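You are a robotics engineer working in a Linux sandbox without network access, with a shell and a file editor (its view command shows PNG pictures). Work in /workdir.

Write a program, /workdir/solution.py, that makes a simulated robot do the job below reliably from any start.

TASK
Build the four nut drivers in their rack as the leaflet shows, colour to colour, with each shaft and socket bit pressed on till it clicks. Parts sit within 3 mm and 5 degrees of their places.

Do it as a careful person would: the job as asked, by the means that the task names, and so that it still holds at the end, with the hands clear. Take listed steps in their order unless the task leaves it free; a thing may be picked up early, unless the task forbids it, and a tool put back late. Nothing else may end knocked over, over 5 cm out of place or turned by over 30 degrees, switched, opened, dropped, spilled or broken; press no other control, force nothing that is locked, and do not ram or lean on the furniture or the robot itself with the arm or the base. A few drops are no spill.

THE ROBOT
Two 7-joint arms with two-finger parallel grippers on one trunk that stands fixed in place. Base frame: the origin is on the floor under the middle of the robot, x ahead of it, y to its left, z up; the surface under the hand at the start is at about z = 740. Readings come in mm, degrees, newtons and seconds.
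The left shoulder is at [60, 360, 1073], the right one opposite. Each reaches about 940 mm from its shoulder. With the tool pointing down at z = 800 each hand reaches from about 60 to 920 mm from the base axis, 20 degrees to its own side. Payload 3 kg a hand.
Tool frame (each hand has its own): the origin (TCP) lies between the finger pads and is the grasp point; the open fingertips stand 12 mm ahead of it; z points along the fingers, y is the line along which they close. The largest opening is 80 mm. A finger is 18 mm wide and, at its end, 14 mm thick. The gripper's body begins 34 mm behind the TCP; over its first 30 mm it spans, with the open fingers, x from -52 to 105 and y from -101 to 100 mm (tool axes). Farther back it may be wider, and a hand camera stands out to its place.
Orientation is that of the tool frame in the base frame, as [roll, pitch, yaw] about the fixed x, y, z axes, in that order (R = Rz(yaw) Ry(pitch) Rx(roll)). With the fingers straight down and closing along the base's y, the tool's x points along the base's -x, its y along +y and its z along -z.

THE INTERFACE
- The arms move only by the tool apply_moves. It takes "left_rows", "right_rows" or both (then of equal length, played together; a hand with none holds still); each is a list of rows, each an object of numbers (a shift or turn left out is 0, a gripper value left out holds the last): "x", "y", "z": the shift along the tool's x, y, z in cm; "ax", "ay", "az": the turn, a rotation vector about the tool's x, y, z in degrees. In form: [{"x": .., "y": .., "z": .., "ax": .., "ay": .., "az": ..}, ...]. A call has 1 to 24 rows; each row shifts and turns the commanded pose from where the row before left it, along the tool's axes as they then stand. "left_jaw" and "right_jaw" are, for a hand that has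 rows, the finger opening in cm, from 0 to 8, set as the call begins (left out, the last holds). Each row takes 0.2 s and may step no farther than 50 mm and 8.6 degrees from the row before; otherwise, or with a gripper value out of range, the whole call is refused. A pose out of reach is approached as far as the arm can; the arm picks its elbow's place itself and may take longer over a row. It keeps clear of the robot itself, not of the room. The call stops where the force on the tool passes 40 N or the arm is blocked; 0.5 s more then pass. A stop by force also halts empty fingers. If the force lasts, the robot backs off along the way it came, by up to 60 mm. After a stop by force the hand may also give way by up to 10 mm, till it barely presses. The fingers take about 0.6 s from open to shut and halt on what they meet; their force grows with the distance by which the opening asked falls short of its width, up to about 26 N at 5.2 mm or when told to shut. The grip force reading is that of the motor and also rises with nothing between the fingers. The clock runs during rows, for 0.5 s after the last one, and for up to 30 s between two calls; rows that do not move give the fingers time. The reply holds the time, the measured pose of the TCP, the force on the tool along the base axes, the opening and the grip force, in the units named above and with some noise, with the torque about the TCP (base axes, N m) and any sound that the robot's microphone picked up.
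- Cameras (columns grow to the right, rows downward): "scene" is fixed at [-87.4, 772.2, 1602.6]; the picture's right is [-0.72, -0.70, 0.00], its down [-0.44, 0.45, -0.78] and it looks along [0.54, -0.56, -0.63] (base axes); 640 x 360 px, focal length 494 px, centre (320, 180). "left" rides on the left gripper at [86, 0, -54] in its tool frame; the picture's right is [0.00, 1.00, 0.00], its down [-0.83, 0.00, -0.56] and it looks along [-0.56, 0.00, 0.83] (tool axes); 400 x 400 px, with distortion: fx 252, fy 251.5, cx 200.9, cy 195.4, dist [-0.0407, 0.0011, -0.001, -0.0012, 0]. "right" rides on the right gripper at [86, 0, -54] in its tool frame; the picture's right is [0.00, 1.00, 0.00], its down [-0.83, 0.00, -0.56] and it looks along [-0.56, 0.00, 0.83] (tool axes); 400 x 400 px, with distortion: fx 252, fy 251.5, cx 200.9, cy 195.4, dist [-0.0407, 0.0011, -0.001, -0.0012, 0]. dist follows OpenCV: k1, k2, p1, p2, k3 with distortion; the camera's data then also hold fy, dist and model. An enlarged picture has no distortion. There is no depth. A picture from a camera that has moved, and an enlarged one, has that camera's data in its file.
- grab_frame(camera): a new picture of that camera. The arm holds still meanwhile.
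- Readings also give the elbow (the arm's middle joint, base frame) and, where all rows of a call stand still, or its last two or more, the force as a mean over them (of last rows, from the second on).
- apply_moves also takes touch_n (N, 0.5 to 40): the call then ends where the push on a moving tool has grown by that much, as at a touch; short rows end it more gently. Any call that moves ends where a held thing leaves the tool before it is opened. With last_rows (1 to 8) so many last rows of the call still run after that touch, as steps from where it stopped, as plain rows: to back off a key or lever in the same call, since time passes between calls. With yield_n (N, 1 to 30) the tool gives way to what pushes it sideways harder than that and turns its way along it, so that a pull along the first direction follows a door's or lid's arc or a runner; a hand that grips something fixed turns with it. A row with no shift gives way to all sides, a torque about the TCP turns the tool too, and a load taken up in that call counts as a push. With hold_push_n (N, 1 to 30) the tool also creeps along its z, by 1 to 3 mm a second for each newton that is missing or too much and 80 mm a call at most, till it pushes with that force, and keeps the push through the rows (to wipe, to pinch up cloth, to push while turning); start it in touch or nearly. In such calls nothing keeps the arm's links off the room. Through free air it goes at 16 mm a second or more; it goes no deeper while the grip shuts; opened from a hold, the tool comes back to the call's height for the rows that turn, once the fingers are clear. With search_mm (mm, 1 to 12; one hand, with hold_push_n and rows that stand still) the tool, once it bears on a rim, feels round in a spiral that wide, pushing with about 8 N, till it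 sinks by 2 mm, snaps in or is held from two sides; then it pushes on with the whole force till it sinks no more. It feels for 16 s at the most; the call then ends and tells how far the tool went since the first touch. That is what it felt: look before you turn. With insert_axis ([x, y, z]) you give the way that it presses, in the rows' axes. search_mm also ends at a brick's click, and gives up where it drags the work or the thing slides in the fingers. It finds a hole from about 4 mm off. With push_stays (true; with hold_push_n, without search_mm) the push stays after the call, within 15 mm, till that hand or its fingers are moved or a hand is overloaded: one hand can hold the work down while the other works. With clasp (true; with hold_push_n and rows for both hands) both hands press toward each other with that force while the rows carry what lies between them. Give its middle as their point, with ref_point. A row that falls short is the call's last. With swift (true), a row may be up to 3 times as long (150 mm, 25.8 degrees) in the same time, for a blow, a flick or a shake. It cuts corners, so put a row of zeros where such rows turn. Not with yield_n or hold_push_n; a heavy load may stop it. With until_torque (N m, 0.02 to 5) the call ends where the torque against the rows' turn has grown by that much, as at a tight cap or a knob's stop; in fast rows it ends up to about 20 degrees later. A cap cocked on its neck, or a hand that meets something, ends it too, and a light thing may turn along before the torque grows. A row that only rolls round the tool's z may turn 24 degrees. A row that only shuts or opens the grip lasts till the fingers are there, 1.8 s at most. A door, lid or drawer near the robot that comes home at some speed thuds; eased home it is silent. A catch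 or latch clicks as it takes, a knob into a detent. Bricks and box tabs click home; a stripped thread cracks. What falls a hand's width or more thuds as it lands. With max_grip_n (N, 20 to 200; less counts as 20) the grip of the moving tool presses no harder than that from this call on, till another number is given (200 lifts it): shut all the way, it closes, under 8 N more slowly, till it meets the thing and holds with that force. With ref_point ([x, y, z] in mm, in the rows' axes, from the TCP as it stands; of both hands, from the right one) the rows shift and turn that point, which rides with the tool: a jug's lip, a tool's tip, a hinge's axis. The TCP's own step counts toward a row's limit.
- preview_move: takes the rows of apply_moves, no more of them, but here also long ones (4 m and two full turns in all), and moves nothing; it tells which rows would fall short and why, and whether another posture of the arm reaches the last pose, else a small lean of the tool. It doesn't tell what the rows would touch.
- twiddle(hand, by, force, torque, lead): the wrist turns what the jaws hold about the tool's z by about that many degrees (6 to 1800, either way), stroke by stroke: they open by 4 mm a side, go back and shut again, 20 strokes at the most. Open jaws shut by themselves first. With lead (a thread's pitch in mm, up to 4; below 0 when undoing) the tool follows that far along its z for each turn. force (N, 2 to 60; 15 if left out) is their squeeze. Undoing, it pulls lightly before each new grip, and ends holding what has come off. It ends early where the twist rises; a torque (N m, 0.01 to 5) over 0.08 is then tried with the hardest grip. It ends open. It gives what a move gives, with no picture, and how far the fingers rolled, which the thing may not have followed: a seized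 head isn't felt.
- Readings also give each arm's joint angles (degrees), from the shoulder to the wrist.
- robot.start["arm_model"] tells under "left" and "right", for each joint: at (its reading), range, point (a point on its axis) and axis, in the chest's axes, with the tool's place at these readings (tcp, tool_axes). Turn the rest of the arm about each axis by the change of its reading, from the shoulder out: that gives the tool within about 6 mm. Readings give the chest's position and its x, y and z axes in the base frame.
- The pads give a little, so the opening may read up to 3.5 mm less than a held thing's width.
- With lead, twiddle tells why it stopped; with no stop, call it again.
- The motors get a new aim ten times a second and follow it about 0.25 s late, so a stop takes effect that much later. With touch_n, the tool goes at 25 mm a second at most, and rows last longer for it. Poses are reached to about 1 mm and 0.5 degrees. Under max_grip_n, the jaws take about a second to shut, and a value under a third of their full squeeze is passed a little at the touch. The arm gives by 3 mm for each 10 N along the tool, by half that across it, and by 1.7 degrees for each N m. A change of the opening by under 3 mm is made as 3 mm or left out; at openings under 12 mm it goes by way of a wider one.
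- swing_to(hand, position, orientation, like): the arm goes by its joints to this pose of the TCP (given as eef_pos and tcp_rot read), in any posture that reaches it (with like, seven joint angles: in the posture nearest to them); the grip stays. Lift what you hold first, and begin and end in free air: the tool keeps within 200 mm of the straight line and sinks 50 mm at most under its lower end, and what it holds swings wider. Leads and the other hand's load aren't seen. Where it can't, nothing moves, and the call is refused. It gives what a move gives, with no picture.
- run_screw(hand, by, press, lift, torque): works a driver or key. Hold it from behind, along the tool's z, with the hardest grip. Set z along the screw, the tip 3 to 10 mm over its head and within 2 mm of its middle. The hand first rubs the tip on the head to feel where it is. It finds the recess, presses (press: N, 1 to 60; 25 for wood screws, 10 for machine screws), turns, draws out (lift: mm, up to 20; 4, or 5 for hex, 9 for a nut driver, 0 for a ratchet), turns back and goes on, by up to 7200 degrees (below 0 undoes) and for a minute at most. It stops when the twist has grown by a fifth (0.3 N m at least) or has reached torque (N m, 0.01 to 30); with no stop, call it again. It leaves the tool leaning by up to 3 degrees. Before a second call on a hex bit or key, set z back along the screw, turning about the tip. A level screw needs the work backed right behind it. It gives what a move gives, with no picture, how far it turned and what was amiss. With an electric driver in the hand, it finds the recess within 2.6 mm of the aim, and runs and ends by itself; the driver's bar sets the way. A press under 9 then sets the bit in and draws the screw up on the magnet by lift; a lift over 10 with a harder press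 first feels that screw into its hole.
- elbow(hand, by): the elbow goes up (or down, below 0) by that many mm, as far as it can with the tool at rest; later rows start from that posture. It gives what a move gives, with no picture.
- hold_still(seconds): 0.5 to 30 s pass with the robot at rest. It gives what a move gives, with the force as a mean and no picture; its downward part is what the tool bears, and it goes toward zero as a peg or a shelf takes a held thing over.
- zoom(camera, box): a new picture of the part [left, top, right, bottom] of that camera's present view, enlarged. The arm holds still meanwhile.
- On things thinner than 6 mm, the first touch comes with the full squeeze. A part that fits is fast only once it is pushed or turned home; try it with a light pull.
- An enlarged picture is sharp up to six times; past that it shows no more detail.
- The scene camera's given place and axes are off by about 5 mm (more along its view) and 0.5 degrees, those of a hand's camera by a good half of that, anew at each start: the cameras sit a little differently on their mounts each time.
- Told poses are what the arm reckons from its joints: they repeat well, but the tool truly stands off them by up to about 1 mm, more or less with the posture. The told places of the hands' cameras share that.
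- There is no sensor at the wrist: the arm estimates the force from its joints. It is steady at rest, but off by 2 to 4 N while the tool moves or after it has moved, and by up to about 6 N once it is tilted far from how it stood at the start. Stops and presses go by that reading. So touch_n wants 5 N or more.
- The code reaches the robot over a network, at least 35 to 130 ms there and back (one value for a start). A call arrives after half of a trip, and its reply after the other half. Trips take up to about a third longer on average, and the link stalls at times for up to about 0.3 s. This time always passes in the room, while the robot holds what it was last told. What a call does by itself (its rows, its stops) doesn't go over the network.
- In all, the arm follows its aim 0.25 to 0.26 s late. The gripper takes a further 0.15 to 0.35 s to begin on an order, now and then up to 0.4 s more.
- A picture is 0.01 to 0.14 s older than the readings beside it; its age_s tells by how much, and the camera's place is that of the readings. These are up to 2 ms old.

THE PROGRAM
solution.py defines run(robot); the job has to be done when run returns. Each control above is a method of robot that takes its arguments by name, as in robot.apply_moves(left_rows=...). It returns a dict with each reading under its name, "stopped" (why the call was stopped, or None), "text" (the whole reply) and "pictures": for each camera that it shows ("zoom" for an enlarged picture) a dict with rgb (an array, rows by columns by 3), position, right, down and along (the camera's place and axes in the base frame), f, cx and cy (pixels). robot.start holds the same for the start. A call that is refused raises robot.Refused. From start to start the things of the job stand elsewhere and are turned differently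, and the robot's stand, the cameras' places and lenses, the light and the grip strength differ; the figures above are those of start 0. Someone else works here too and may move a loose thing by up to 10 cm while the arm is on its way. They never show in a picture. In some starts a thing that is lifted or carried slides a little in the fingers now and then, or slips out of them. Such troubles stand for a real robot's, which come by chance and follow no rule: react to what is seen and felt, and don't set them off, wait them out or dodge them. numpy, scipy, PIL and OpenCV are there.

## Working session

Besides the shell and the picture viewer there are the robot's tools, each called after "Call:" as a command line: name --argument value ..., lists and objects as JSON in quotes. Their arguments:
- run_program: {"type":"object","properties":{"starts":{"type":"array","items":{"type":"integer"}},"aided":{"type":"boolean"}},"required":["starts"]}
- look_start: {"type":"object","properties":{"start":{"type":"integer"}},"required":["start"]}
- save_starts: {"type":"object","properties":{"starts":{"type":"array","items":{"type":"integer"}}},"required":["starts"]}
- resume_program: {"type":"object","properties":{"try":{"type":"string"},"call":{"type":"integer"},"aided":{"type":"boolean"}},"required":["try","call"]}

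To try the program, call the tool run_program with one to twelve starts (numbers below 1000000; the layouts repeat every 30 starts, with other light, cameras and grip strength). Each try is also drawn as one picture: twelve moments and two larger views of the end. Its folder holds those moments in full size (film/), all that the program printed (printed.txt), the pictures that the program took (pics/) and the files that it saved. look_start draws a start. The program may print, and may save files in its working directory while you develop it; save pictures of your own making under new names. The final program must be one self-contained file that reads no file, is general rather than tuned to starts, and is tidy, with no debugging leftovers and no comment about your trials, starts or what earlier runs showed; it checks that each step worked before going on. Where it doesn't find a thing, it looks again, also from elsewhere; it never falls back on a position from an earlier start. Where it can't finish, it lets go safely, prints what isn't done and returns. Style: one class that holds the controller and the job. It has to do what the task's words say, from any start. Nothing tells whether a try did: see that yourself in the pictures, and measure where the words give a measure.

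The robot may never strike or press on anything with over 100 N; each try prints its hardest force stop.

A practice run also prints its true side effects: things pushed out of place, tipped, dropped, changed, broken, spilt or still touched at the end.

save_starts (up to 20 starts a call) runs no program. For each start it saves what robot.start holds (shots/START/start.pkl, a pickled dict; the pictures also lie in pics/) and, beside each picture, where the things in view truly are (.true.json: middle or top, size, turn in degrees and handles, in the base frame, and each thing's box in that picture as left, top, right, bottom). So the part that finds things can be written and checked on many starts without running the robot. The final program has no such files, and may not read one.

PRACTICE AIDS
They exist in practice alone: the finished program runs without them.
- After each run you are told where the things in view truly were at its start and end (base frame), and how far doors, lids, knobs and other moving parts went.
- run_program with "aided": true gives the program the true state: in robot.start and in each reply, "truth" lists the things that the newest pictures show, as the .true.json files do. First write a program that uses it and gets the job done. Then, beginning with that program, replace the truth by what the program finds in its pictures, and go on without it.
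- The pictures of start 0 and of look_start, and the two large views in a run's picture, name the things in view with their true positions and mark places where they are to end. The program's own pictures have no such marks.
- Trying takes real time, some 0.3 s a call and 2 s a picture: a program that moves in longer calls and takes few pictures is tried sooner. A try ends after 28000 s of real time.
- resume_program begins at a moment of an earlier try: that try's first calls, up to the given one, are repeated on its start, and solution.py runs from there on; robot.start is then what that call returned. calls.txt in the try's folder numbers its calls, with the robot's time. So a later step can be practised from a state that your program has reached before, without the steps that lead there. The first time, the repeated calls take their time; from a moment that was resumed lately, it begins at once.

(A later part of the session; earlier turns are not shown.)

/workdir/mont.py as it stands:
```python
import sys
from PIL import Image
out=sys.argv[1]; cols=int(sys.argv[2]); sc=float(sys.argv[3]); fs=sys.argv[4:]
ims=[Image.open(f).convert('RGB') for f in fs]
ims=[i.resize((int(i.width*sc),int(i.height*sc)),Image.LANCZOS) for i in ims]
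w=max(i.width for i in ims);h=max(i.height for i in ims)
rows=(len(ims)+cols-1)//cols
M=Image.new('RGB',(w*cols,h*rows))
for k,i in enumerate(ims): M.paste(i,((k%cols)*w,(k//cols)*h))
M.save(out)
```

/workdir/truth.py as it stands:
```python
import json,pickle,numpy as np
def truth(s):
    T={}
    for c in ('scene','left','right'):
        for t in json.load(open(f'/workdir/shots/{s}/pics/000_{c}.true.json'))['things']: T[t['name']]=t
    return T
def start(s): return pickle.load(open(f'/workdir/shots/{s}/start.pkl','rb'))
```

View /tmp/m.png

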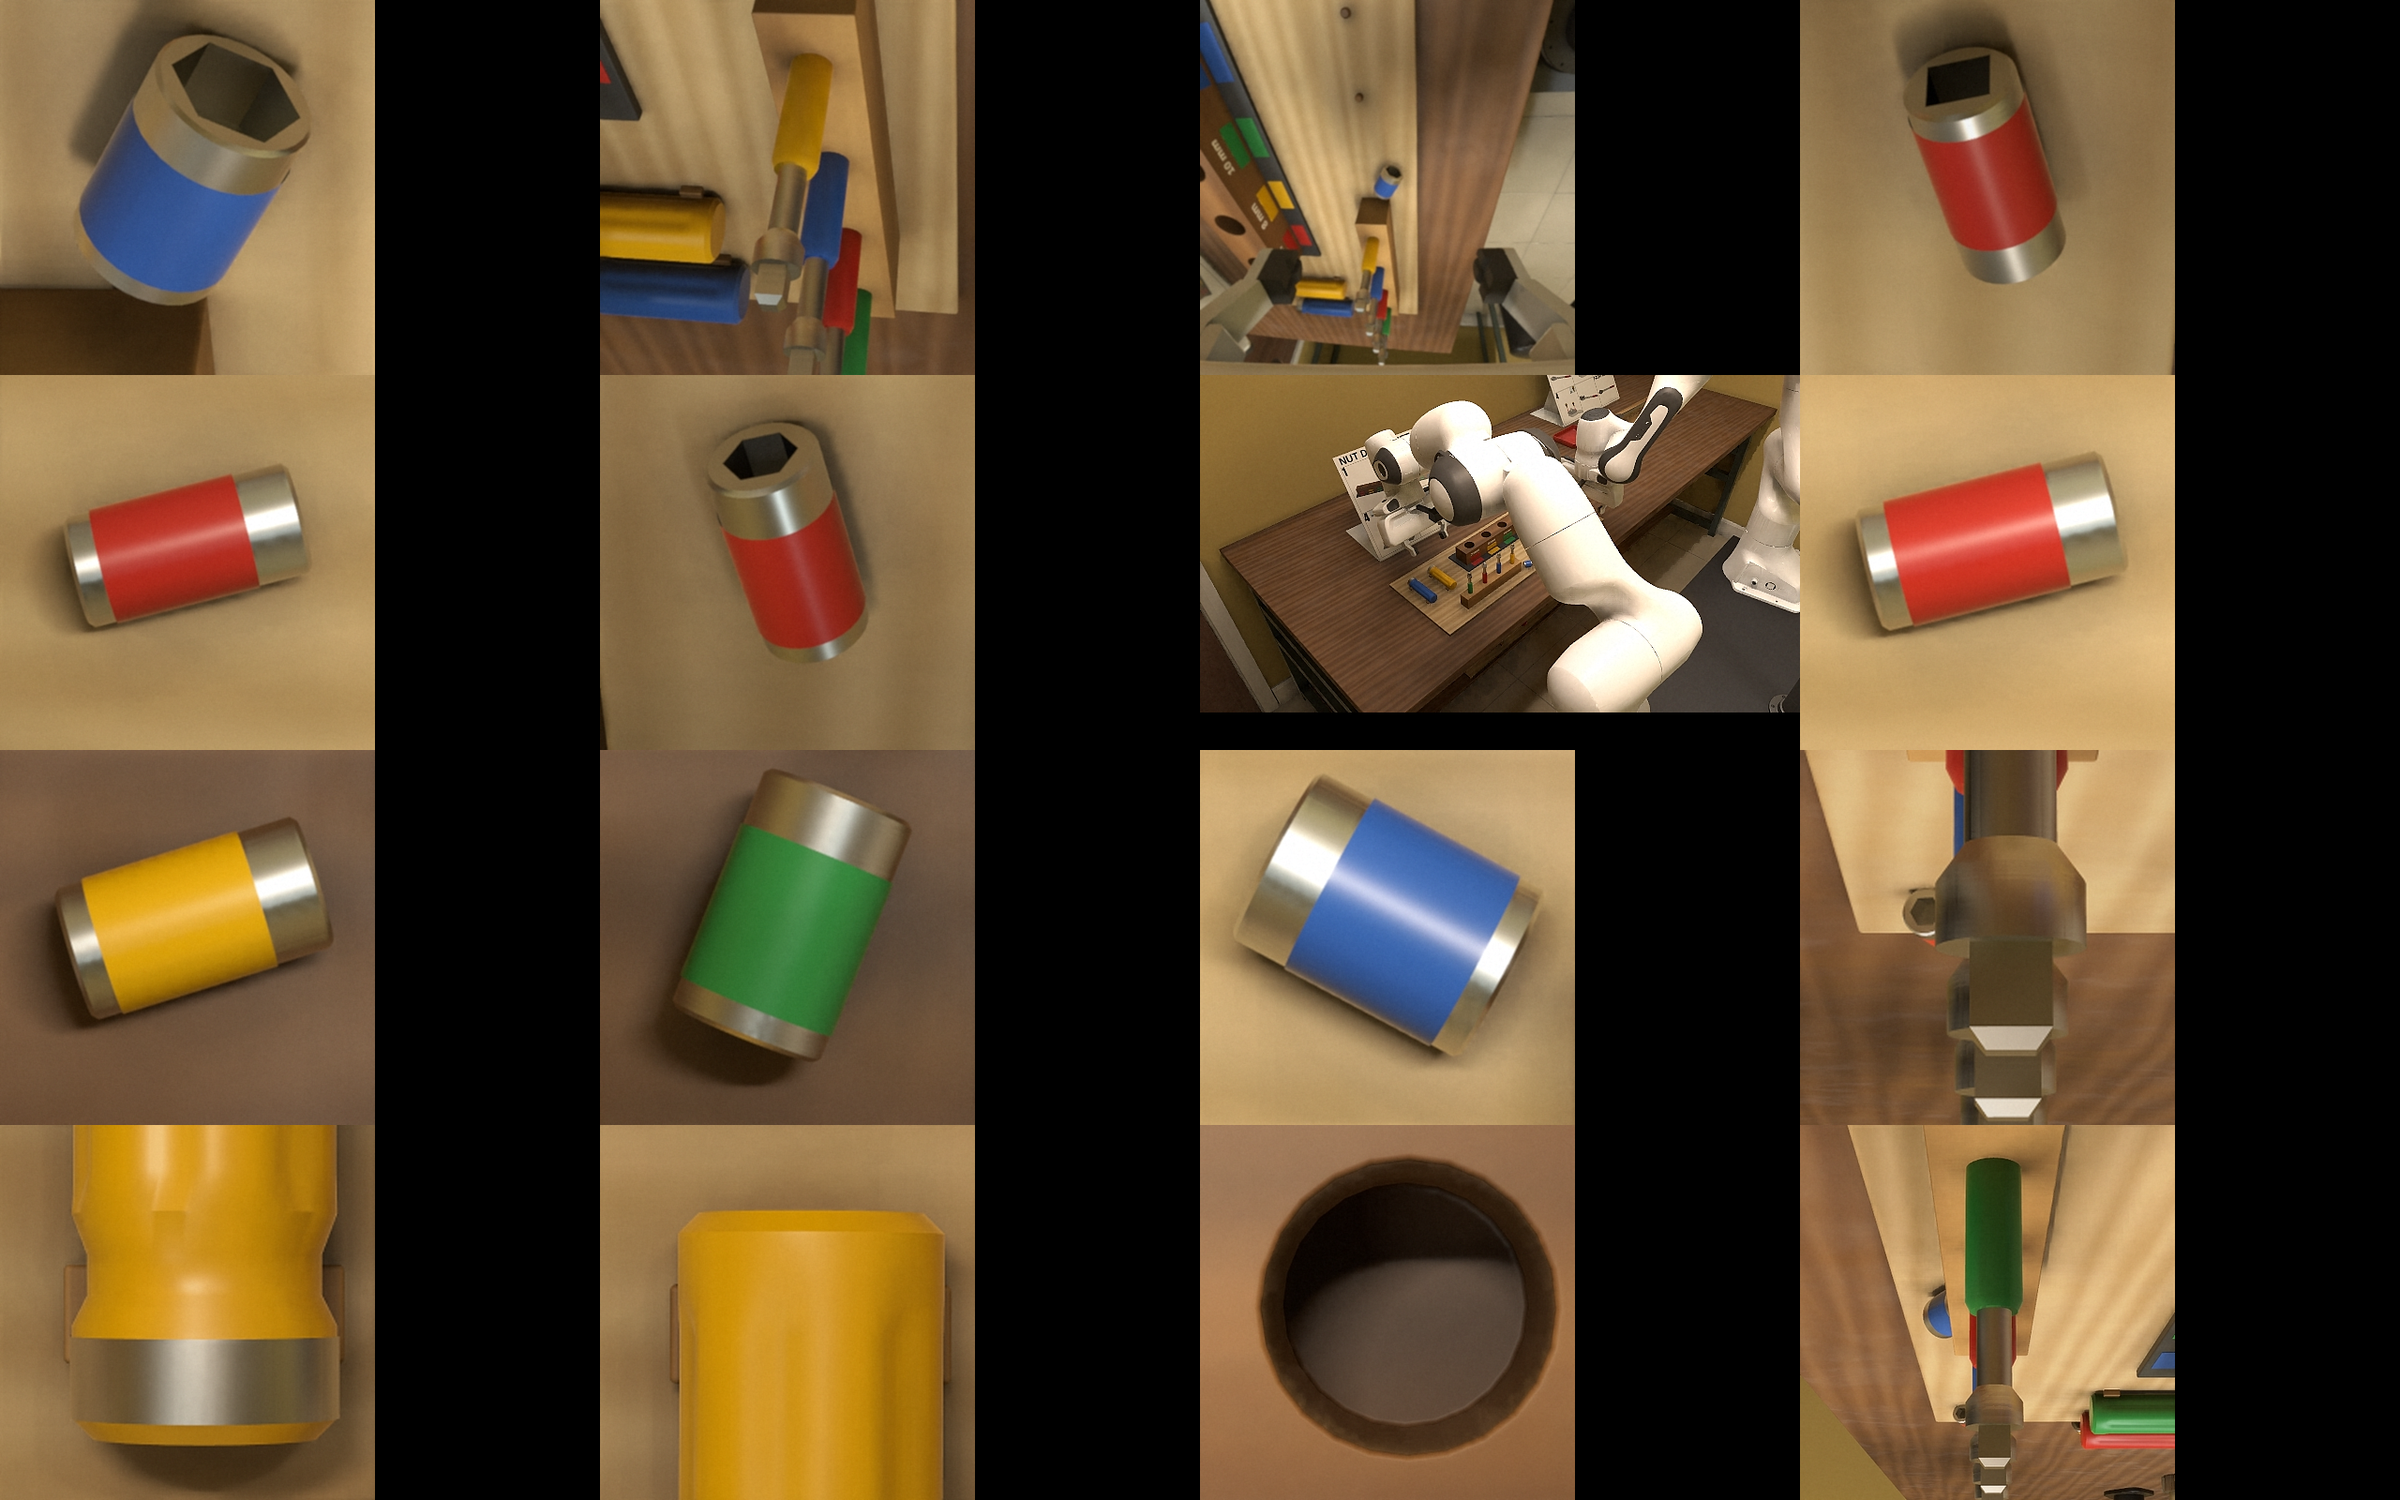

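```bash
cd /workdir; cut -c1-220 runs/011_start0/printed.txt; cat runs/011_start0/calls.txt | cut -c1-200 | tail -12; cat ho.py | head -40; python - <<'E'
from truth import *
st=start(0); print(st['arm_model']['left']); print(st['arm_model']['right']); print(st['text'][:1500]); print({k:(v if k!='rgb' else None) for k,v in st['pictures']['left'].items()})
E
```

```text
fine 2 [-0.1 -0.2 -0.7]
left t 29.6 to [644.9 125.7 835. ] err [0.  0.5 9.6] rot [0.1 0.1 0.1] F [0.5, 0.4, 2.8] w 24.9 J [16.9, 31.9, 5.1, 109.2, -4.0, 39.1, 24.3] stopped in row 5 (left hand): the force on the tool changed by as much as was a
  > 29.6 [644.9, 126.2, 844.6] [-179.9, -0.1, 179.9] [0.5, 0.4, 2.8] 24.9 stopped in row 5 (left hand): the force on the tool changed by as much as was asked; the commanded pose now lies on the row's line, as far along a
grip left 45 44.9 0.0 [1.3, 0.3, 2.1] 30.8
left t 32.0 to [644.9 125.7 940. ] err [ 0.  -1.1  0.1] rot [-0.3 -0.2  0.1] F [-0.3, -0.1, 0.0] w 44.9 J [16.8, 22.5, 5.6, 108.1, -3.3, 49.5, 24.1] None []
right t 34.1 to [572.6 -31.7 990.6] err [0.4 0.2 1. ] rot [ 0. -0.  0.] F [-0.7, -1.0, -0.4] w 44.4 J [-8.3, 10.7, 41.5, 129.3, 34.8, 18.6, -65.2] None []
grip left 25 24.9 0.0 [0.2, 0.9, 0.4] 35.5
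left t 36.9 to [520. 190. 900.] err [0.1 0.2 0.3] rot [ 0.3 -0.2  0.2] F [0.8, -0.1, -0.1] w 24.9 J [14.4, 6.4, 5.7, 139.4, -0.7, 34.0, 20.5] None []
fine 0 [0.2 0.  0.2]
grip left 0 11.0 26.4 [1.1, 0.3, 0.2] 38.8
left t 40.4 to [520. 190. 935.] err [ 0.  -0.1 -0.3] rot [ 0.  -0.1  0.3] F [0.8, 0.9, -0.4] w 11.0 J [14.3, 2.2, 6.0, 138.4, -0.4, 39.4, 20.4] None []
left t 41.7 to [644.9 125.7 935. ] err [ 0.2 -0.1  0. ] rot [ 0.1 -0.1 -0.2] F [0.1, -0.1, 1.7] w 11.0 J [16.2, 22.9, 6.0, 108.4, -3.1, 48.7, 24.0] None []
fine 0 [-0.2  0.2  0.4]
  > 44.0 [644.8, 125.7, 917.7] [179.8, -0.2, 179.7] [-0.2, 0.1, 0.6] 11.0 None {}
  > 45.1 [645.0, 125.9, 914.0] [-179.9, 0.1, -179.8] [0.6, 1.1, -0.5] 11.0 None {}
  > 46.3 [645.1, 125.5, 910.0] [179.9, -0.1, 179.9] [0.6, -0.1, 1.2] 11.0 None {}
  > 47.5 [645.0, 125.7, 906.2] [179.9, -0.1, 179.9] [0.4, 1.4, -0.4] 11.0 None {}
  > 48.6 [645.2, 125.5, 901.7] [179.9, -0.1, 179.9] [0.8, 0.3, -0.4] 11.0 None {}
  > 49.8 [644.4, 126.4, 898.8] [-179.7, 0.2, 179.9] [1.2, -0.2, 0.3] 11.0 None {}
  > 50.9 [645.2, 125.7, 895.3] [179.9, -0.1, -179.6] [0.1, 0.1, -0.3] 11.0 None {}
  > 52.1 [644.8, 125.4, 895.1] [179.9, -0.1, 179.9] [0.6, 1.0, 0.9] 11.0 None {}
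  > 53.3 [644.6, 125.5, 893.9] [-179.8, 0.2, 179.9] [0.8, 0.6, 0.5] 11.0 None {}
  > 54.4 [645.4, 125.8, 892.8] [179.9, -0.2, 179.9] [-0.1, 0.3, 0.1] 11.0 None {}
  > 55.6 [644.0, 125.4, 891.9] [179.9, 0.2, -179.8] [-0.2, 0.4, -0.4] 11.0 None {}
  > 56.8 [645.1, 126.2, 891.7] [179.9, 0.2, -179.8] [0.0, 0.2, -0.2] 11.0 None {}
  > 57.9 [645.2, 126.0, 889.5] [-179.8, -0.2, 179.7] [0.0, 1.0, -1.0] 11.0 None {}
  > 59.1 [644.5, 125.0, 889.5] [179.9, 0.2, -179.8] [2.1, 0.8, 0.2] 11.0 None {}
  > 60.3 [645.1, 126.0, 887.5] [-179.9, -0.1, 179.8] [0.4, 0.4, -0.7] 11.0 None {}
  > 61.4 [645.1, 126.0, 887.6] [-179.9, -0.1, 179.8] [0.4, 0.5, -0.7] 11.0 None {}
  > 62.6 [644.8, 125.2, 886.9] [-179.9, 0.0, -179.7] [1.1, 1.8, 4.0] 11.0 None {}
  > 63.8 [645.1, 125.5, 886.7] [179.8, 0.5, 179.8] [0.5, 0.4, 6.4] 11.0 None {}
  > 64.9 [645.5, 125.1, 886.6] [179.9, 0.1, -179.8] [-0.8, 0.6, 10.0] 11.0 None {}
  > 66.1 [646.1, 125.4, 885.9] [-179.9, -0.1, -179.8] [0.0, -0.8, 13.9] 11.0 None {}
  > 67.2 [645.5, 125.6, 884.3] [-179.8, 0.2, 179.7] [0.4, 0.6, 18.7] 11.0 None {'heard': 'snap'}
  > 68.4 [645.8, 125.5, 883.4] [-179.8, 0.1, -179.8] [0.3, -0.9, 21.8] 11.0 None {}
  > 69.6 [645.4, 125.1, 883.3] [179.9, 0.3, 179.9] [0.4, 1.2, 27.1] 11.0 None {}
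  > 70.7 [645.7, 125.2, 883.2] [-180.0, 0.3, 179.9] [-1.3, 0.5, 35.5] 11.0 None {}
left t 71.7 to [644.9 125.7 895. ] err [ -1.2   0.6 -11.6] rot [0.1 0.2 0.1] F [4.8, -2.2, 13.4] w 11.0 J [16.4, 27.7, 5.7, 109.5, -3.7, 43.2, 24.0] None []
  > 71.7 [643.7, 126.3, 883.4] [-179.9, -0.2, 179.9] [4.8, -2.2, 13.4] 11.0 None {}
left t 73.0 to [644.9 125.7 880. ] err [-0.9  0.5  3.6] rot [-0.1  0.3 -0.1] F [0.1, 0.7, 0.7] w 11.0 J [16.5, 27.7, 5.6, 109.2, -3.7, 43.5, 24.4] stopped in row 1 (left hand): the force on the tool changed by as much as
  > 73.0 [644.0, 126.2, 883.6] [179.9, -0.3, -179.9] [0.1, 0.7, 0.7] 11.0 stopped in row 1 (left hand): the force on the tool changed by as much as was asked; the commanded pose now lies on the row's line, as far along a
grip left 25 25.1 0.1 [0.5, 0.7, 0.5] 74.1
left t 75.3 to [ 644.9  125.7 1000. ] err [ 0.6  0.6 -1.4] rot [-0.1  0.3 -0.2] F [0.8, 1.5, 0.7] w 25.1 J [16.0, 18.3, 6.3, 105.0, -2.3, 57.1, 23.4] None []
56 66.1 s apply_moves
57 67.2 s apply_moves
58 68.4 s apply_moves
59 69.6 s apply_moves
60 70.7 s apply_moves
61 70.8 s zoom
62 71.7 s apply_moves
63 71.7 s zoom
64 73.0 s apply_moves
65 74.1 s apply_moves
66 75.3 s apply_moves
67 75.3 s zoom
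from truth import *
from kin import *
np.set_printoptions(precision=0,suppress=True,linewidth=170)
st=start(0); arms={h:Arm(st,h) for h in ('left','right')}
def unit(v): return v/np.linalg.norm(v,axis=-1,keepdims=True)
def solve(h,p,R):
    a=arms[h]; best=None
    for j7 in (-150,-45,60):
        q0=np.tile(a.at,(len(p),1)); q0[:,6]=np.radians(j7)
        q,e=a.ik(p,R,q0,a.at,1.0)
        m=np.degrees(np.minimum(q-a.lim[:,0],a.lim[:,1]-q)).min(1); m[e>0.003]=-1
        if best is None: best=[q,m]
        else:
            k=m>best[1]; best[0][k]=q[k]; best[1][k]=m[k]
    return best
for A,B,sg in (('right','left',1),('left','right',-1)):
  for P in ([450,0,930],[550,0,980]):
    C=[]
    for az in (0,30,60,90):
        for el in (0,20,45):
            C.append((az,el))
    C=np.array(C); az,el=np.radians(C.T)
    zA=np.stack([np.cos(az)*np.cos(el),sg*np.sin(az)*np.cos(el),-np.sin(el)],1)
    u=np.stack([np.cos(az)*np.sin(el),sg*np.sin(az)*np.sin(el),np.cos(el)],1)
    p=np.tile(np.array(P,float),(len(C),1))
    out=[]
    for cam in (-1,1):
        RA=np.stack([cam*u,np.cross(zA,cam*u),zA],2); out.append(solve(A,p,RA))
    for s in (1,-1):
        RB=np.stack([np.cross(s*zA,-u),s*zA,-u],2); out.append(solve(B,p+u*24,RB))
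    print(A,P)
    for i,c in enumerate(C): print(c,' A camdown',np.degrees(out[0][0][i]),int(out[0][1][i]),'| up',int(out[1][1][i]),'| B',np.degrees(out[2][0][i]),int(out[2][1][i]),int(out[3][1][i]))
{'at': [20.78, -4.76, 5.37, 131.07, 0.57, 53.69, 25.83], 'range': [[-164.0, 164.0], [-99.0, 99.0], [-164.0, 164.0], [6.0, 174.0], [-164.0, 164.0], [-33.0, 179.0], [-209.0, 119.0]], 'point': [[60.0, 360.0, 0.0], [60.0, 360.0, 0.0], [35.5, 369.3, 314.9], [109.3, 333.0, 321.7], [431.4, 176.4, 160.7], [431.4, 176.4, 160.7], [510.6, 138.1, 53.6]], 'axis': [[0.0, 0.0, -1.0], [0.3548, 0.9349, 0.0], [0.0776, -0.0294, -0.9966], [0.4404, 0.8978, 0.0078], [-0.7253, 0.3507, 0.5925], [0.4352, 0.9004, -0.0002], [0.0005, 0.0, 1.0]], 'slides': [False, False, False, False, False, False, False], 'tcp': [510.6, 138.1, -46.4], 'tool_axes': [[-1.0, -0.0007, 0.0005], [-0.0007, 1.0, 0.0], [-0.0005, 0.0, -1.0]]}
{'at': [6.41, -13.44, 7.12, 133.69, 1.92, 59.67, 12.36], 'range': [[-164.0, 164.0], [-99.0, 99.0], [-164.0, 164.0], [6.0, 174.0], [-164.0, 164.0], [-33.0, 179.0], [-209.0, 119.0]], 'point': [[60.0, -360.0, 0.0], [60.0, -360.0, 0.0], [-13.0, -368.2, 307.3], [65.0, -349.1, 326.4], [428.8, -266.5, 203.6], [428.8, -266.5, 203.6], [514.8, -247.7, 96.6]], 'axis': [[0.0, 0.0, 1.0], [-0.1116, 0.9938, 0.0], [-0.231, -0.0259, 0.9726], [-0.2305, 0.9726, -0.0288], [0.8431, 0.1849, -0.505], [-0.2141, 0.9768, 0.0001], [-0.0002, 0.0001, -1.0]], 'slides': [False, False, False, False, False, False, False], 'tcp': [514.7, -247.7, -3.4], 'tool_axes': [[-1.0, 0.0, 0.0002], [0.0, 1.0, 0.0001], [-0.0002, 0.0001, -1.0]]}
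t: 0.0
left_eef_pos: [510.5, 138.3, 1026.5]
left_tcp_rot: [-180.0, 0.0, -179.9]
left_contact_force: [0.0, 0.0, 0.0]
left_torque: [0.0, 0.0, 0.0]
left_width: 80.1
left_gripper_force: 0.1
left_joint angles: [20.8, -4.8, 5.4, 131.1, 0.6, 53.7, 25.8]
left_elbow: [108.9, 332.9, 1394.9]
right_eef_pos: [514.7, -247.4, 1069.4]
right_tcp_rot: [-180.0, 0.0, 180.0]
right_contact_force: [0.0, 0.0, 0.0]
right_torque: [0.0, 0.0, 0.0]
right_width: 80.1
right_gripper_force: 0.1
right_joint angles: [6.4, -13.4, 7.1, 133.7, 1.9, 59.7, 12.4]
right_elbow: [65.0, -348.9, 1399.0]
chest position: [0.0, -0.2, 1073.1]
chest axes: [[1.0, 0.0004, 0.0], [-0.0004, 1.0, 0.0], [0.0, 0.0, 1.0]]
{'position': array([ 424.4,  137.7, 1080.9]), 'right': array([ 3.e-04,  1.e+00, -3.e-04]), 'down': array([ 8.275e-01, -1.000e-04,  5.614e-01]), 'along': array([ 5.614e-01, -5.000e-04, -8.275e-01]), 'f': 252.0, 'cx': 200.9, 'cy': 195.4, 'fy': 251.5, 'dist': array([-0.0407,  0.0011, -0.001 , -0.0012,  0.    ]), 'model': 'radial', 'age_s': 0.086, 'rgb': None}
```

```bash
cd /workdir; python mont.py /tmp/m.png 3 1.3 runs/010_start0/pad{80_-1,80_1,40_-1,40_1,14_-1,14_1}.png; cat cal.py meas.py | head -90; cat runs/010_start0/pad80_1.json; python -c "
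import json;L=json.load(open('runs/010_start0/log.json'));print(type(L), list(L)[:40] if isinstance(L,dict) else L[:2]); print(L['pad80_1'])"
```

```text
import json,numpy as np,cv2
from scipy.optimize import least_squares
from scipy.spatial.transform import Rotation as Rot
np.set_printoptions(precision=2,suppress=True,linewidth=150)
D='runs/010_start0/'; log=json.load(open(D+'log.json'))
def cam(n,x):
    j=json.load(open(D+n+'.json')); R=np.array(log[n]['R'])
    C=np.column_stack([j['right'],j['down'],j['along']])@Rot.from_rotvec(x[3:6],degrees=True).as_matrix()
    return np.array(j['position'])+R@x[:3],C,j['f'],j['cx'],j['cy']
def proj(n,x,P):
    o,C,f,cx,cy=cam(n,x); v=(P-o)@C
    return np.stack([cx+f*v[...,0]/v[...,2],cy+f*v[...,1]/v[...,2]],-1),v[...,2]/f
def ray(n,x,uv):
    o,C,f,cx,cy=cam(n,x); return o,C@np.array([(uv[0]-cx)/f,(uv[1]-cy)/f,1])
obs=[(231.5,184.5),(233.5,195),(224,190),(222,189.5),(219,192.5),(229.5,199.5),(226,182.5),(225.5,184.5)]
def res(x):
    o=[]
    for k,uv in enumerate(obs):
        p,s=proj('cal%d'%k,x,x[6:]); o+=list((p-uv)*s)
    return np.array(o+list(x[3:6]*0.3)+list(x[:3]*0.03))
s=least_squares(res,[0,0,0,0,0,0,520,140,848]); X=s.x
if __name__=='__main__':
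    print(X,s.fun)
    for n in ('cal0','cal1','pad80_1'):
        j=json.load(open(D+n+'.json')); R=np.array(log[n]['R']); print(R.T@(np.array(j['position'])-log[n]['p']),R.T@j['along'],j['f'])
    def tri(L):
        A=np.zeros((3,3));b=np.zeros(3)
        for n,uv,sg in L:
            o,d=ray(n,X,uv); R=np.array(log[n]['R']); o=R.T@(o-log[n]['p']); d=R.T@d
            o[1]*=sg; d[1]*=sg; o[1]-=log[n]['w']/2; d/=np.linalg.norm(d)
            M=np.eye(3)-np.outer(d,d); A+=M; b+=M@o
        return np.linalg.solve(A,b)
    N=['pad80_-1','pad80_1','pad40_-1','pad40_1','pad14_-1','pad14_1']; S=[-1,1]*3
    for name,pts in (('back outer near',[(149,174),(274,179),(157,178),(269,180),(161,179),(262,179)]),('back far outer',[(219,281),(215,284),(207,288),(219,289),(195,291),(228,291)]),
        ('back far inner',[(309,283),(114,282),(298,287),(131,288),(286,290),(138,290)]),('tip outer',[(234,29),(197,32),(203,29),(221,30),(190,29),(237,30)]),('tip inner',[(335,32),(89,35),(309,30),(118,32),(291,31),(135,31)])):
        print(name,tri(list(zip(N,pts,S))))
from cal import *
def on(n,uv,z):
    o,d=ray(n,X,uv); return (o+d*(z-o[2])/d[2])[:2]-[600,30]
def show(n,z,**k): print(n,z,{a:on(n,uv,z).round(1).tolist() for a,uv in k.items()})
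show('rackL',795,c1=(317,112),c2=(317,282),hl=(138,196),hr=(247,196),ht=(193,141),hb=(193,250))
show('rackL',752,p1=(339,58),p2=(339,333),pa1=(135,69),pa2=(255,69),pb=(44,69))
show('rackR',795,c1=(49,110),c2=(49,277),hl=(117,193),hr=(224,193),h2=(363,193))
show('rackR',752,p1=(118,57),p2=(118,328),pa1=(199,69),pa2=(317,69))
show('hole',795,l=(64,193),r=(382,193),t=(222,34),b=(222,353))
show('hole',762,l=(90,192),r=(347,192))
show('standL',784,c1=(316,128),c2=(316,263)); show('standR',784,c1=(104,127),c2=(104,262))
show('standL',749,e=(200,29)); show('standL',840,l=(169,198),r=(249,198)); show('standL',846,l=(187,198),r=(232,198)); show('standL',848,l=(196,198),r=(223,198))
show('peg',754,a=(14,196),b=(208,196),l=(197,196),r=(219,196))
show('butt',762,l=(84,116),r=(367,116),l0=(103,92),r0=(347,92))
show('butt',752,l=(75,171),r=(375,275))
show('collar',762,l=(77,228),r=(362,228),l2=(77,311),l3=(100,335),r3=(340,335),n0=(78,93),n1=(94,140),n1r=(344,140),n2=(94,180),n3=(80,222))
show('collar',775,a=(220,229),b=(220,320))
show('handle',762,a=(162,100),b=(259,100))
def sc(n,z):
    j=json.load(open(D+n+'.json')); return (j['position'][2]+1-z)/j['f']
for n,z,r,w,l in (('red',755,6,((90,137),(120,267)),((62,211),(98,202),(276,160),(345,143))),('yellow',747,7,((87,138),(132,281)),((64,219),(103,208),(279,156),(345,137))),
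  ('green',748,8,((150,77),(308,139)),((158,315),(175,273),(235,100),(257,42))),('blue',758,9,((186,51),(93,231)),((332,253),(300,235),(132,138),(73,105)))):
    l=np.array(l,float); print(n,'w',np.linalg.norm(np.subtract(*w))*sc(n,z),np.linalg.norm(np.diff(l,axis=0),axis=1)*sc(n,z+r))
# shaft profile, side view
def up(n,uv,y0):
    o,d=ray(n,X,uv); P=o+d*(y0-o[1])/d[1]; return P.round(1)
for uv,y in (((207,35),245.5),((177,43),240),((236,43),240),((177,190),240),((237,190),240),((208,196),243.5),((190,240),240),((229,240),240)): print(uv,up('shaft',uv,y))
for uv,y in (((175,100),240),((275,100),240),((144,140),240),((304,140),240),((144,200),240),((180,203),243.2),((180,295),243.2),((270,295),243.2),((197,318),242),((253,318),242)): print(uv,up('drive',uv,y))
j=json.load(open('runs/009_start0/b0.json')); k=(j['position'][2]-854)/j['f']/1.1; print('bore',121*k,86*k,274*k)
j=json.load(open('runs/005_start0/c3.json')); print(j['f'],160/j['f'])
{"position": [434.6, 138.9, 1004.6], "right": [-0.0008, 1.0, -0.0005], "down": [0.8285, 0.001, 0.5601], "along": [0.5601, 0.0, -0.8285], "f": 1013.6, "cx": -315.4, "cy": -271.0, "age_s": 0.069}<class 'dict'> ['cal0', 'cal1', 'cal2', 'cal3', 'cal4', 'cal5', 'cal6', 'cal7', 'pad80_-1', 'pad80_1', 'pad40_-1', 'pad40_1', 'pad14_-1', 'pad14_1', 'rackL', 'rackR', 'hole', 'standL', 'standR', 'handle', 'butt', 'collar', 'peg', 'all', 'shaft', 'drive', 'red', 'yellow', 'green', 'blue']
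{'p': [520.4, 139.7, 950.2], 'R': [[-0.9999969538288953, -0.0017453283658983227, -0.0017453257076118663], [-0.0017453257076118802, 0.9999984769132877, -3.046171104686821e-06], [0.0017453283658983088, 1.2246444703050037e-16, -0.9999984769132877]], 'w': 80.1}
```

View /tmp/m.png

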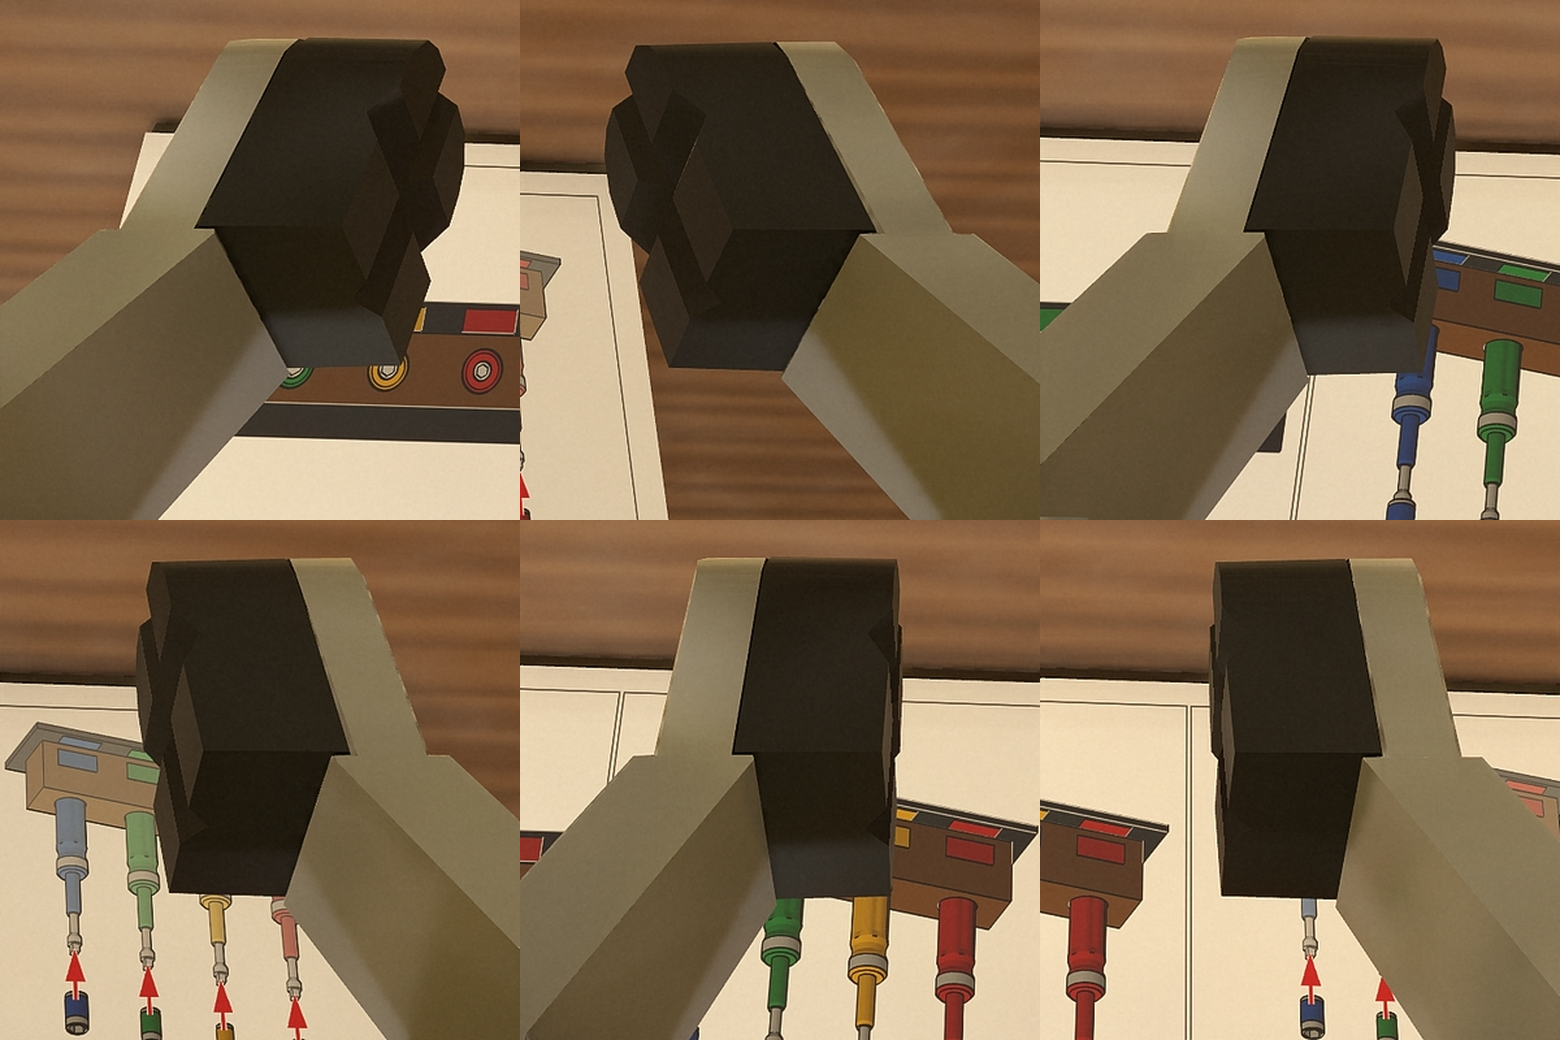

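```bash
cd /workdir; cat > colstat.py <<'E'
from truth import *
import cv2
import matplotlib; matplotlib.use('Agg'); import matplotlib.pyplot as plt
def proj(p,P):
    M=np.array([p['right'],p['down'],p['along']]); v=(np.array(P)-p['position'])@M.T
    x=v[...,:2]/v[...,2:]; r2=(x**2).sum(-1,keepdims=True); d=p['dist']; x=x*(1+d[0]*r2+d[1]*r2**2)
    return x*[p['f'],p['fy']]+[p['cx'],p['cy']]
rng=np.random.default_rng(0); D={}
for s in range(32):
    T=truth(s); st=start(s)
    if 'driver board' not in T: continue
    b=np.array(T['driver board']['centre']); b[2]=0
    for c in ('left','right'):
        p=st['pictures'][c]
        def add(k,P):
            uv=proj(p,P).round().astype(int); ok=(uv>2).all(1)&(uv[:,0]<397)&(uv[:,1]<260)
            if ok.any(): D.setdefault(k,[]).append(p['rgb'][uv[ok,1],uv[ok,0]])
        for k,y in (('red',-275),('green',-210),('yellow',210),('blue',275)):
            add(k,b+[30,y,762]+rng.uniform(-1,1,(60,3))*[28,8,0])
        add('board',b+[-80,-150,749]+rng.uniform(-1,1,(60,3))*[28,150,0])
        add('table',b+[-165,0,740]+rng.uniform(-1,1,(60,3))*[25,300,0])
        add('rack',b+[45,0,795]+rng.uniform(-1,1,(60,3))*[15,8,0])
fig,ax=plt.subplots(1,3,figsize=(21,7))
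for k,col in (('board','tan'),('table','saddlebrown'),('rack','k'),('red','r'),('green','g'),('yellow','gold'),('blue','b')):
    x=np.vstack(D[k]).astype(np.float32); l=np.log(x+8)
    ax[0].plot(l[:,0]-l[:,1],l[:,2]-l[:,1],'.',c=col,ms=2)
    h=cv2.cvtColor(x[None]/255,cv2.COLOR_RGB2HSV)[0]; ax[1].plot((h[:,0]+40)%360-40,h[:,1],'.',c=col,ms=2)
    n=x/(x.sum(1,keepdims=True)+10); ax[2].plot(n[:,0]-n[:,1],n[:,2]-n[:,1],'.',c=col,ms=2)
for a in ax:a.grid()
plt.tight_layout(); plt.savefig('/tmp/m.png',dpi=80)
E
python colstat.py; python mont.py /tmp/m2.png 8 0.6 $(for s in $(seq 0 31); do echo shots/$s/pics/000_right.png; done)
```

```text
Traceback (most recent call last):
  File "/workdir/colstat.py", line 3, in <module>
    import matplotlib; matplotlib.use('Agg'); import matplotlib.pyplot as plt
    ^^^^^^^^^^^^^^^^^
ModuleNotFoundError: No module named 'matplotlib'
```

View /tmp/m.png

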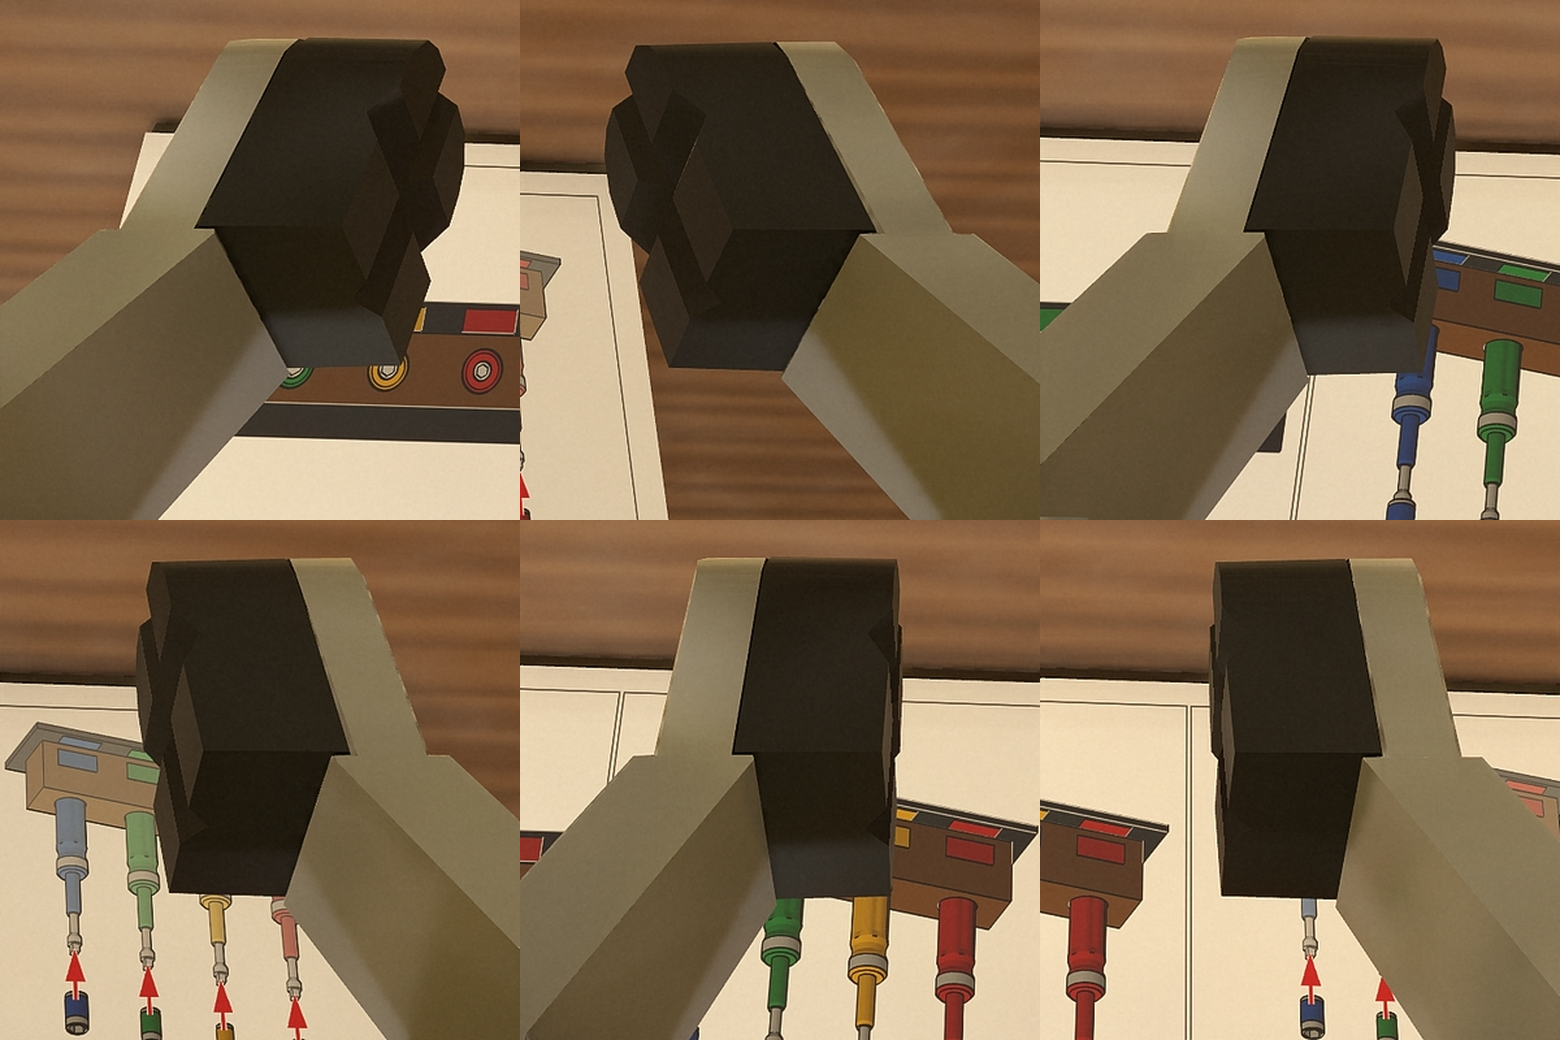

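View /tmp/m2.png

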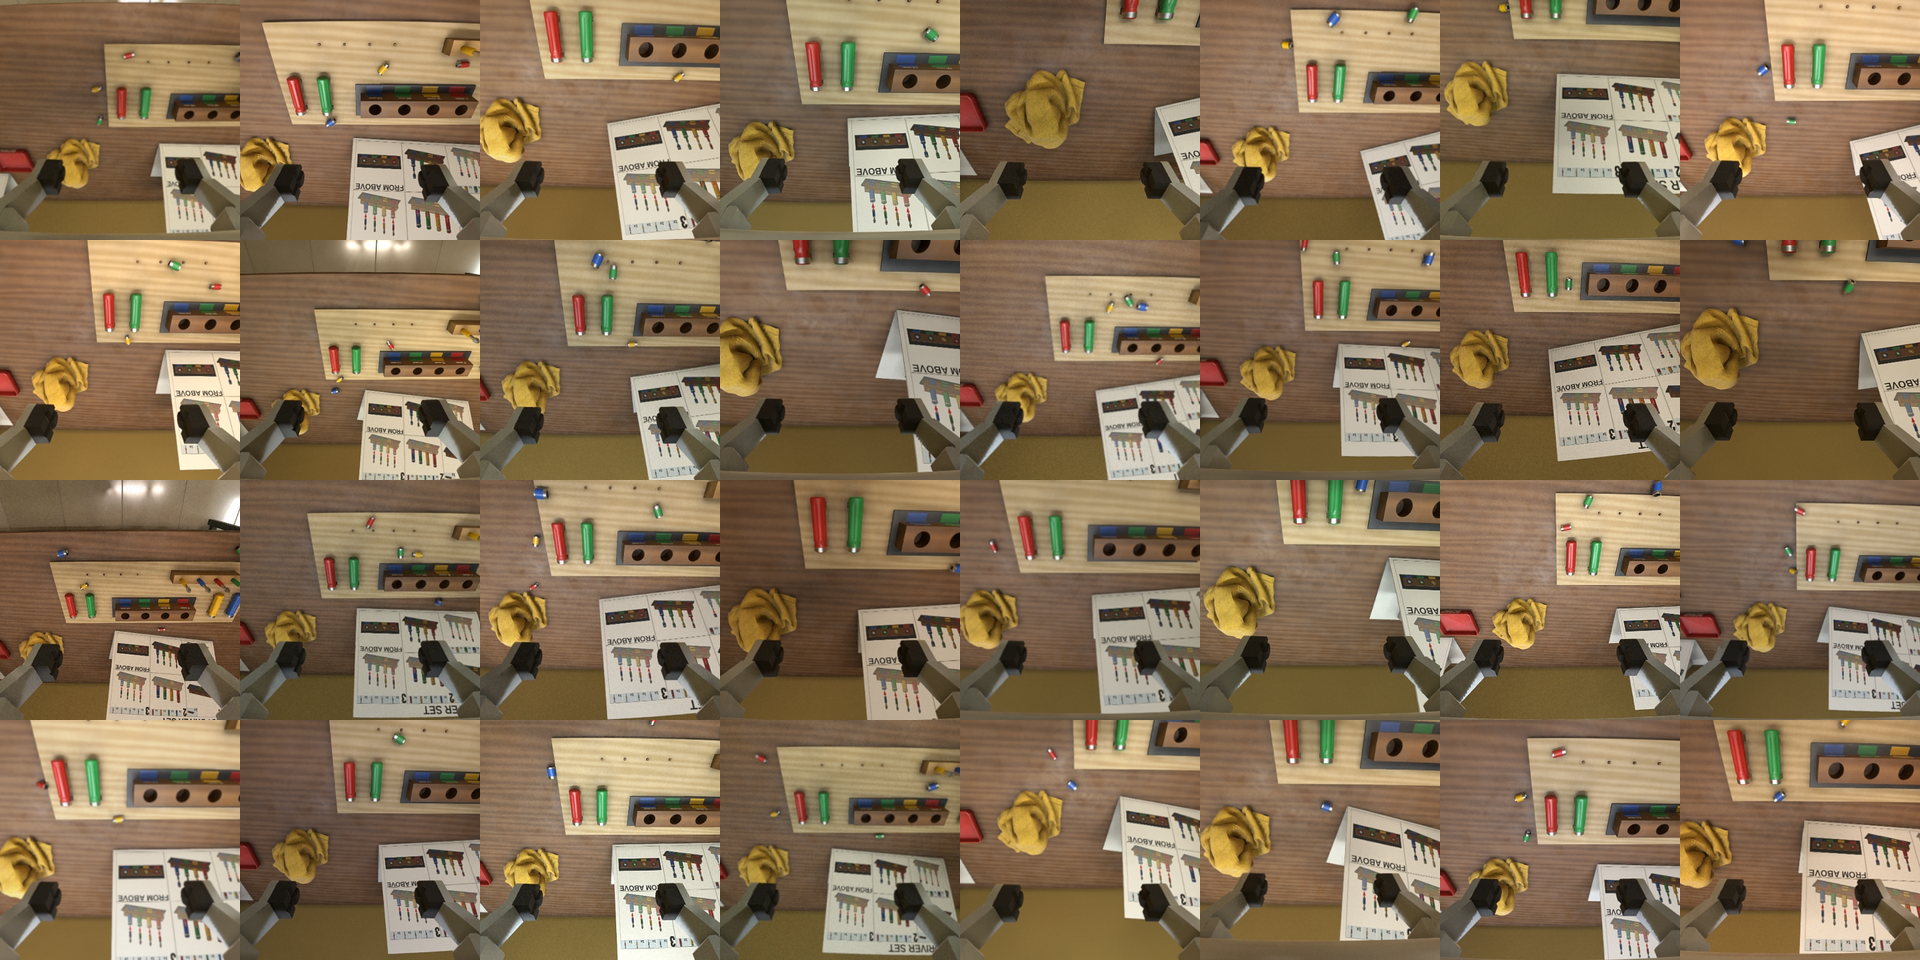

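```bash
cd /workdir; python - <<'E'
s=open('colstat.py').read().replace("import matplotlib; matplotlib.use('Agg'); import matplotlib.pyplot as plt\n","")
s=s[:s.index('fig,ax=')]+'''
I=np.full((700,2100,3),255,np.uint8)
def pl(k,x,y,xr,yr,col):
    u=(k*700+(x-xr[0])/(xr[1]-xr[0])*700).astype(int); v=(700-(y-yr[0])/(yr[1]-yr[0])*700).astype(int)
    for a,b in zip(u,v): cv2.circle(I,(int(a),int(b)),1,col,-1)
R=[((-1.5,2.5),(-2.5,1.5)),((-40,280),(0,1)),((-.5,.8),(-.5,.5))]
for k,(xr,yr) in enumerate(R):
    for x in np.arange(xr[0],xr[1],(.5,20,.1)[k]):
        u=int(k*700+(x-xr[0])/(xr[1]-xr[0])*700); cv2.line(I,(u,0),(u,700),(220,220,220)); cv2.putText(I,'%g'%round(x,2),(u,695),0,.4,(0,0,0))
    for y in np.arange(yr[0],yr[1],(.5,.1,.1)[k]):
        v=int(700-(y-yr[0])/(yr[1]-yr[0])*700); cv2.line(I,(k*700,v),(k*700+700,v),(220,220,220)); cv2.putText(I,'%g'%round(y,2),(k*700,v),0,.4,(0,0,0))
for k,col in (('red',(0,0,255)),('green',(0,160,0)),('yellow',(0,200,230)),('blue',(255,0,0)),('board',(200,120,200)),('table',(20,70,140)),('rack',(0,0,0))):
    x=np.vstack(D[k]).astype(np.float32); l=np.log(x+8)
    pl(0,l[:,0]-l[:,1],l[:,2]-l[:,1],*R[0],col)
    h=cv2.cvtColor(x[None]/255,cv2.COLOR_RGB2HSV)[0]; pl(1,(h[:,0]+40)%360-40,h[:,1],*R[1],col)
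    n=x/(x.sum(1,keepdims=True)+10); pl(2,n[:,0]-n[:,1],n[:,2]-n[:,1],*R[2],col)
cv2.imwrite('/tmp/m.png',I)
'''
open('colstat.py','w').write(s)
E
python colstat.py
```

```text
(no output)
```

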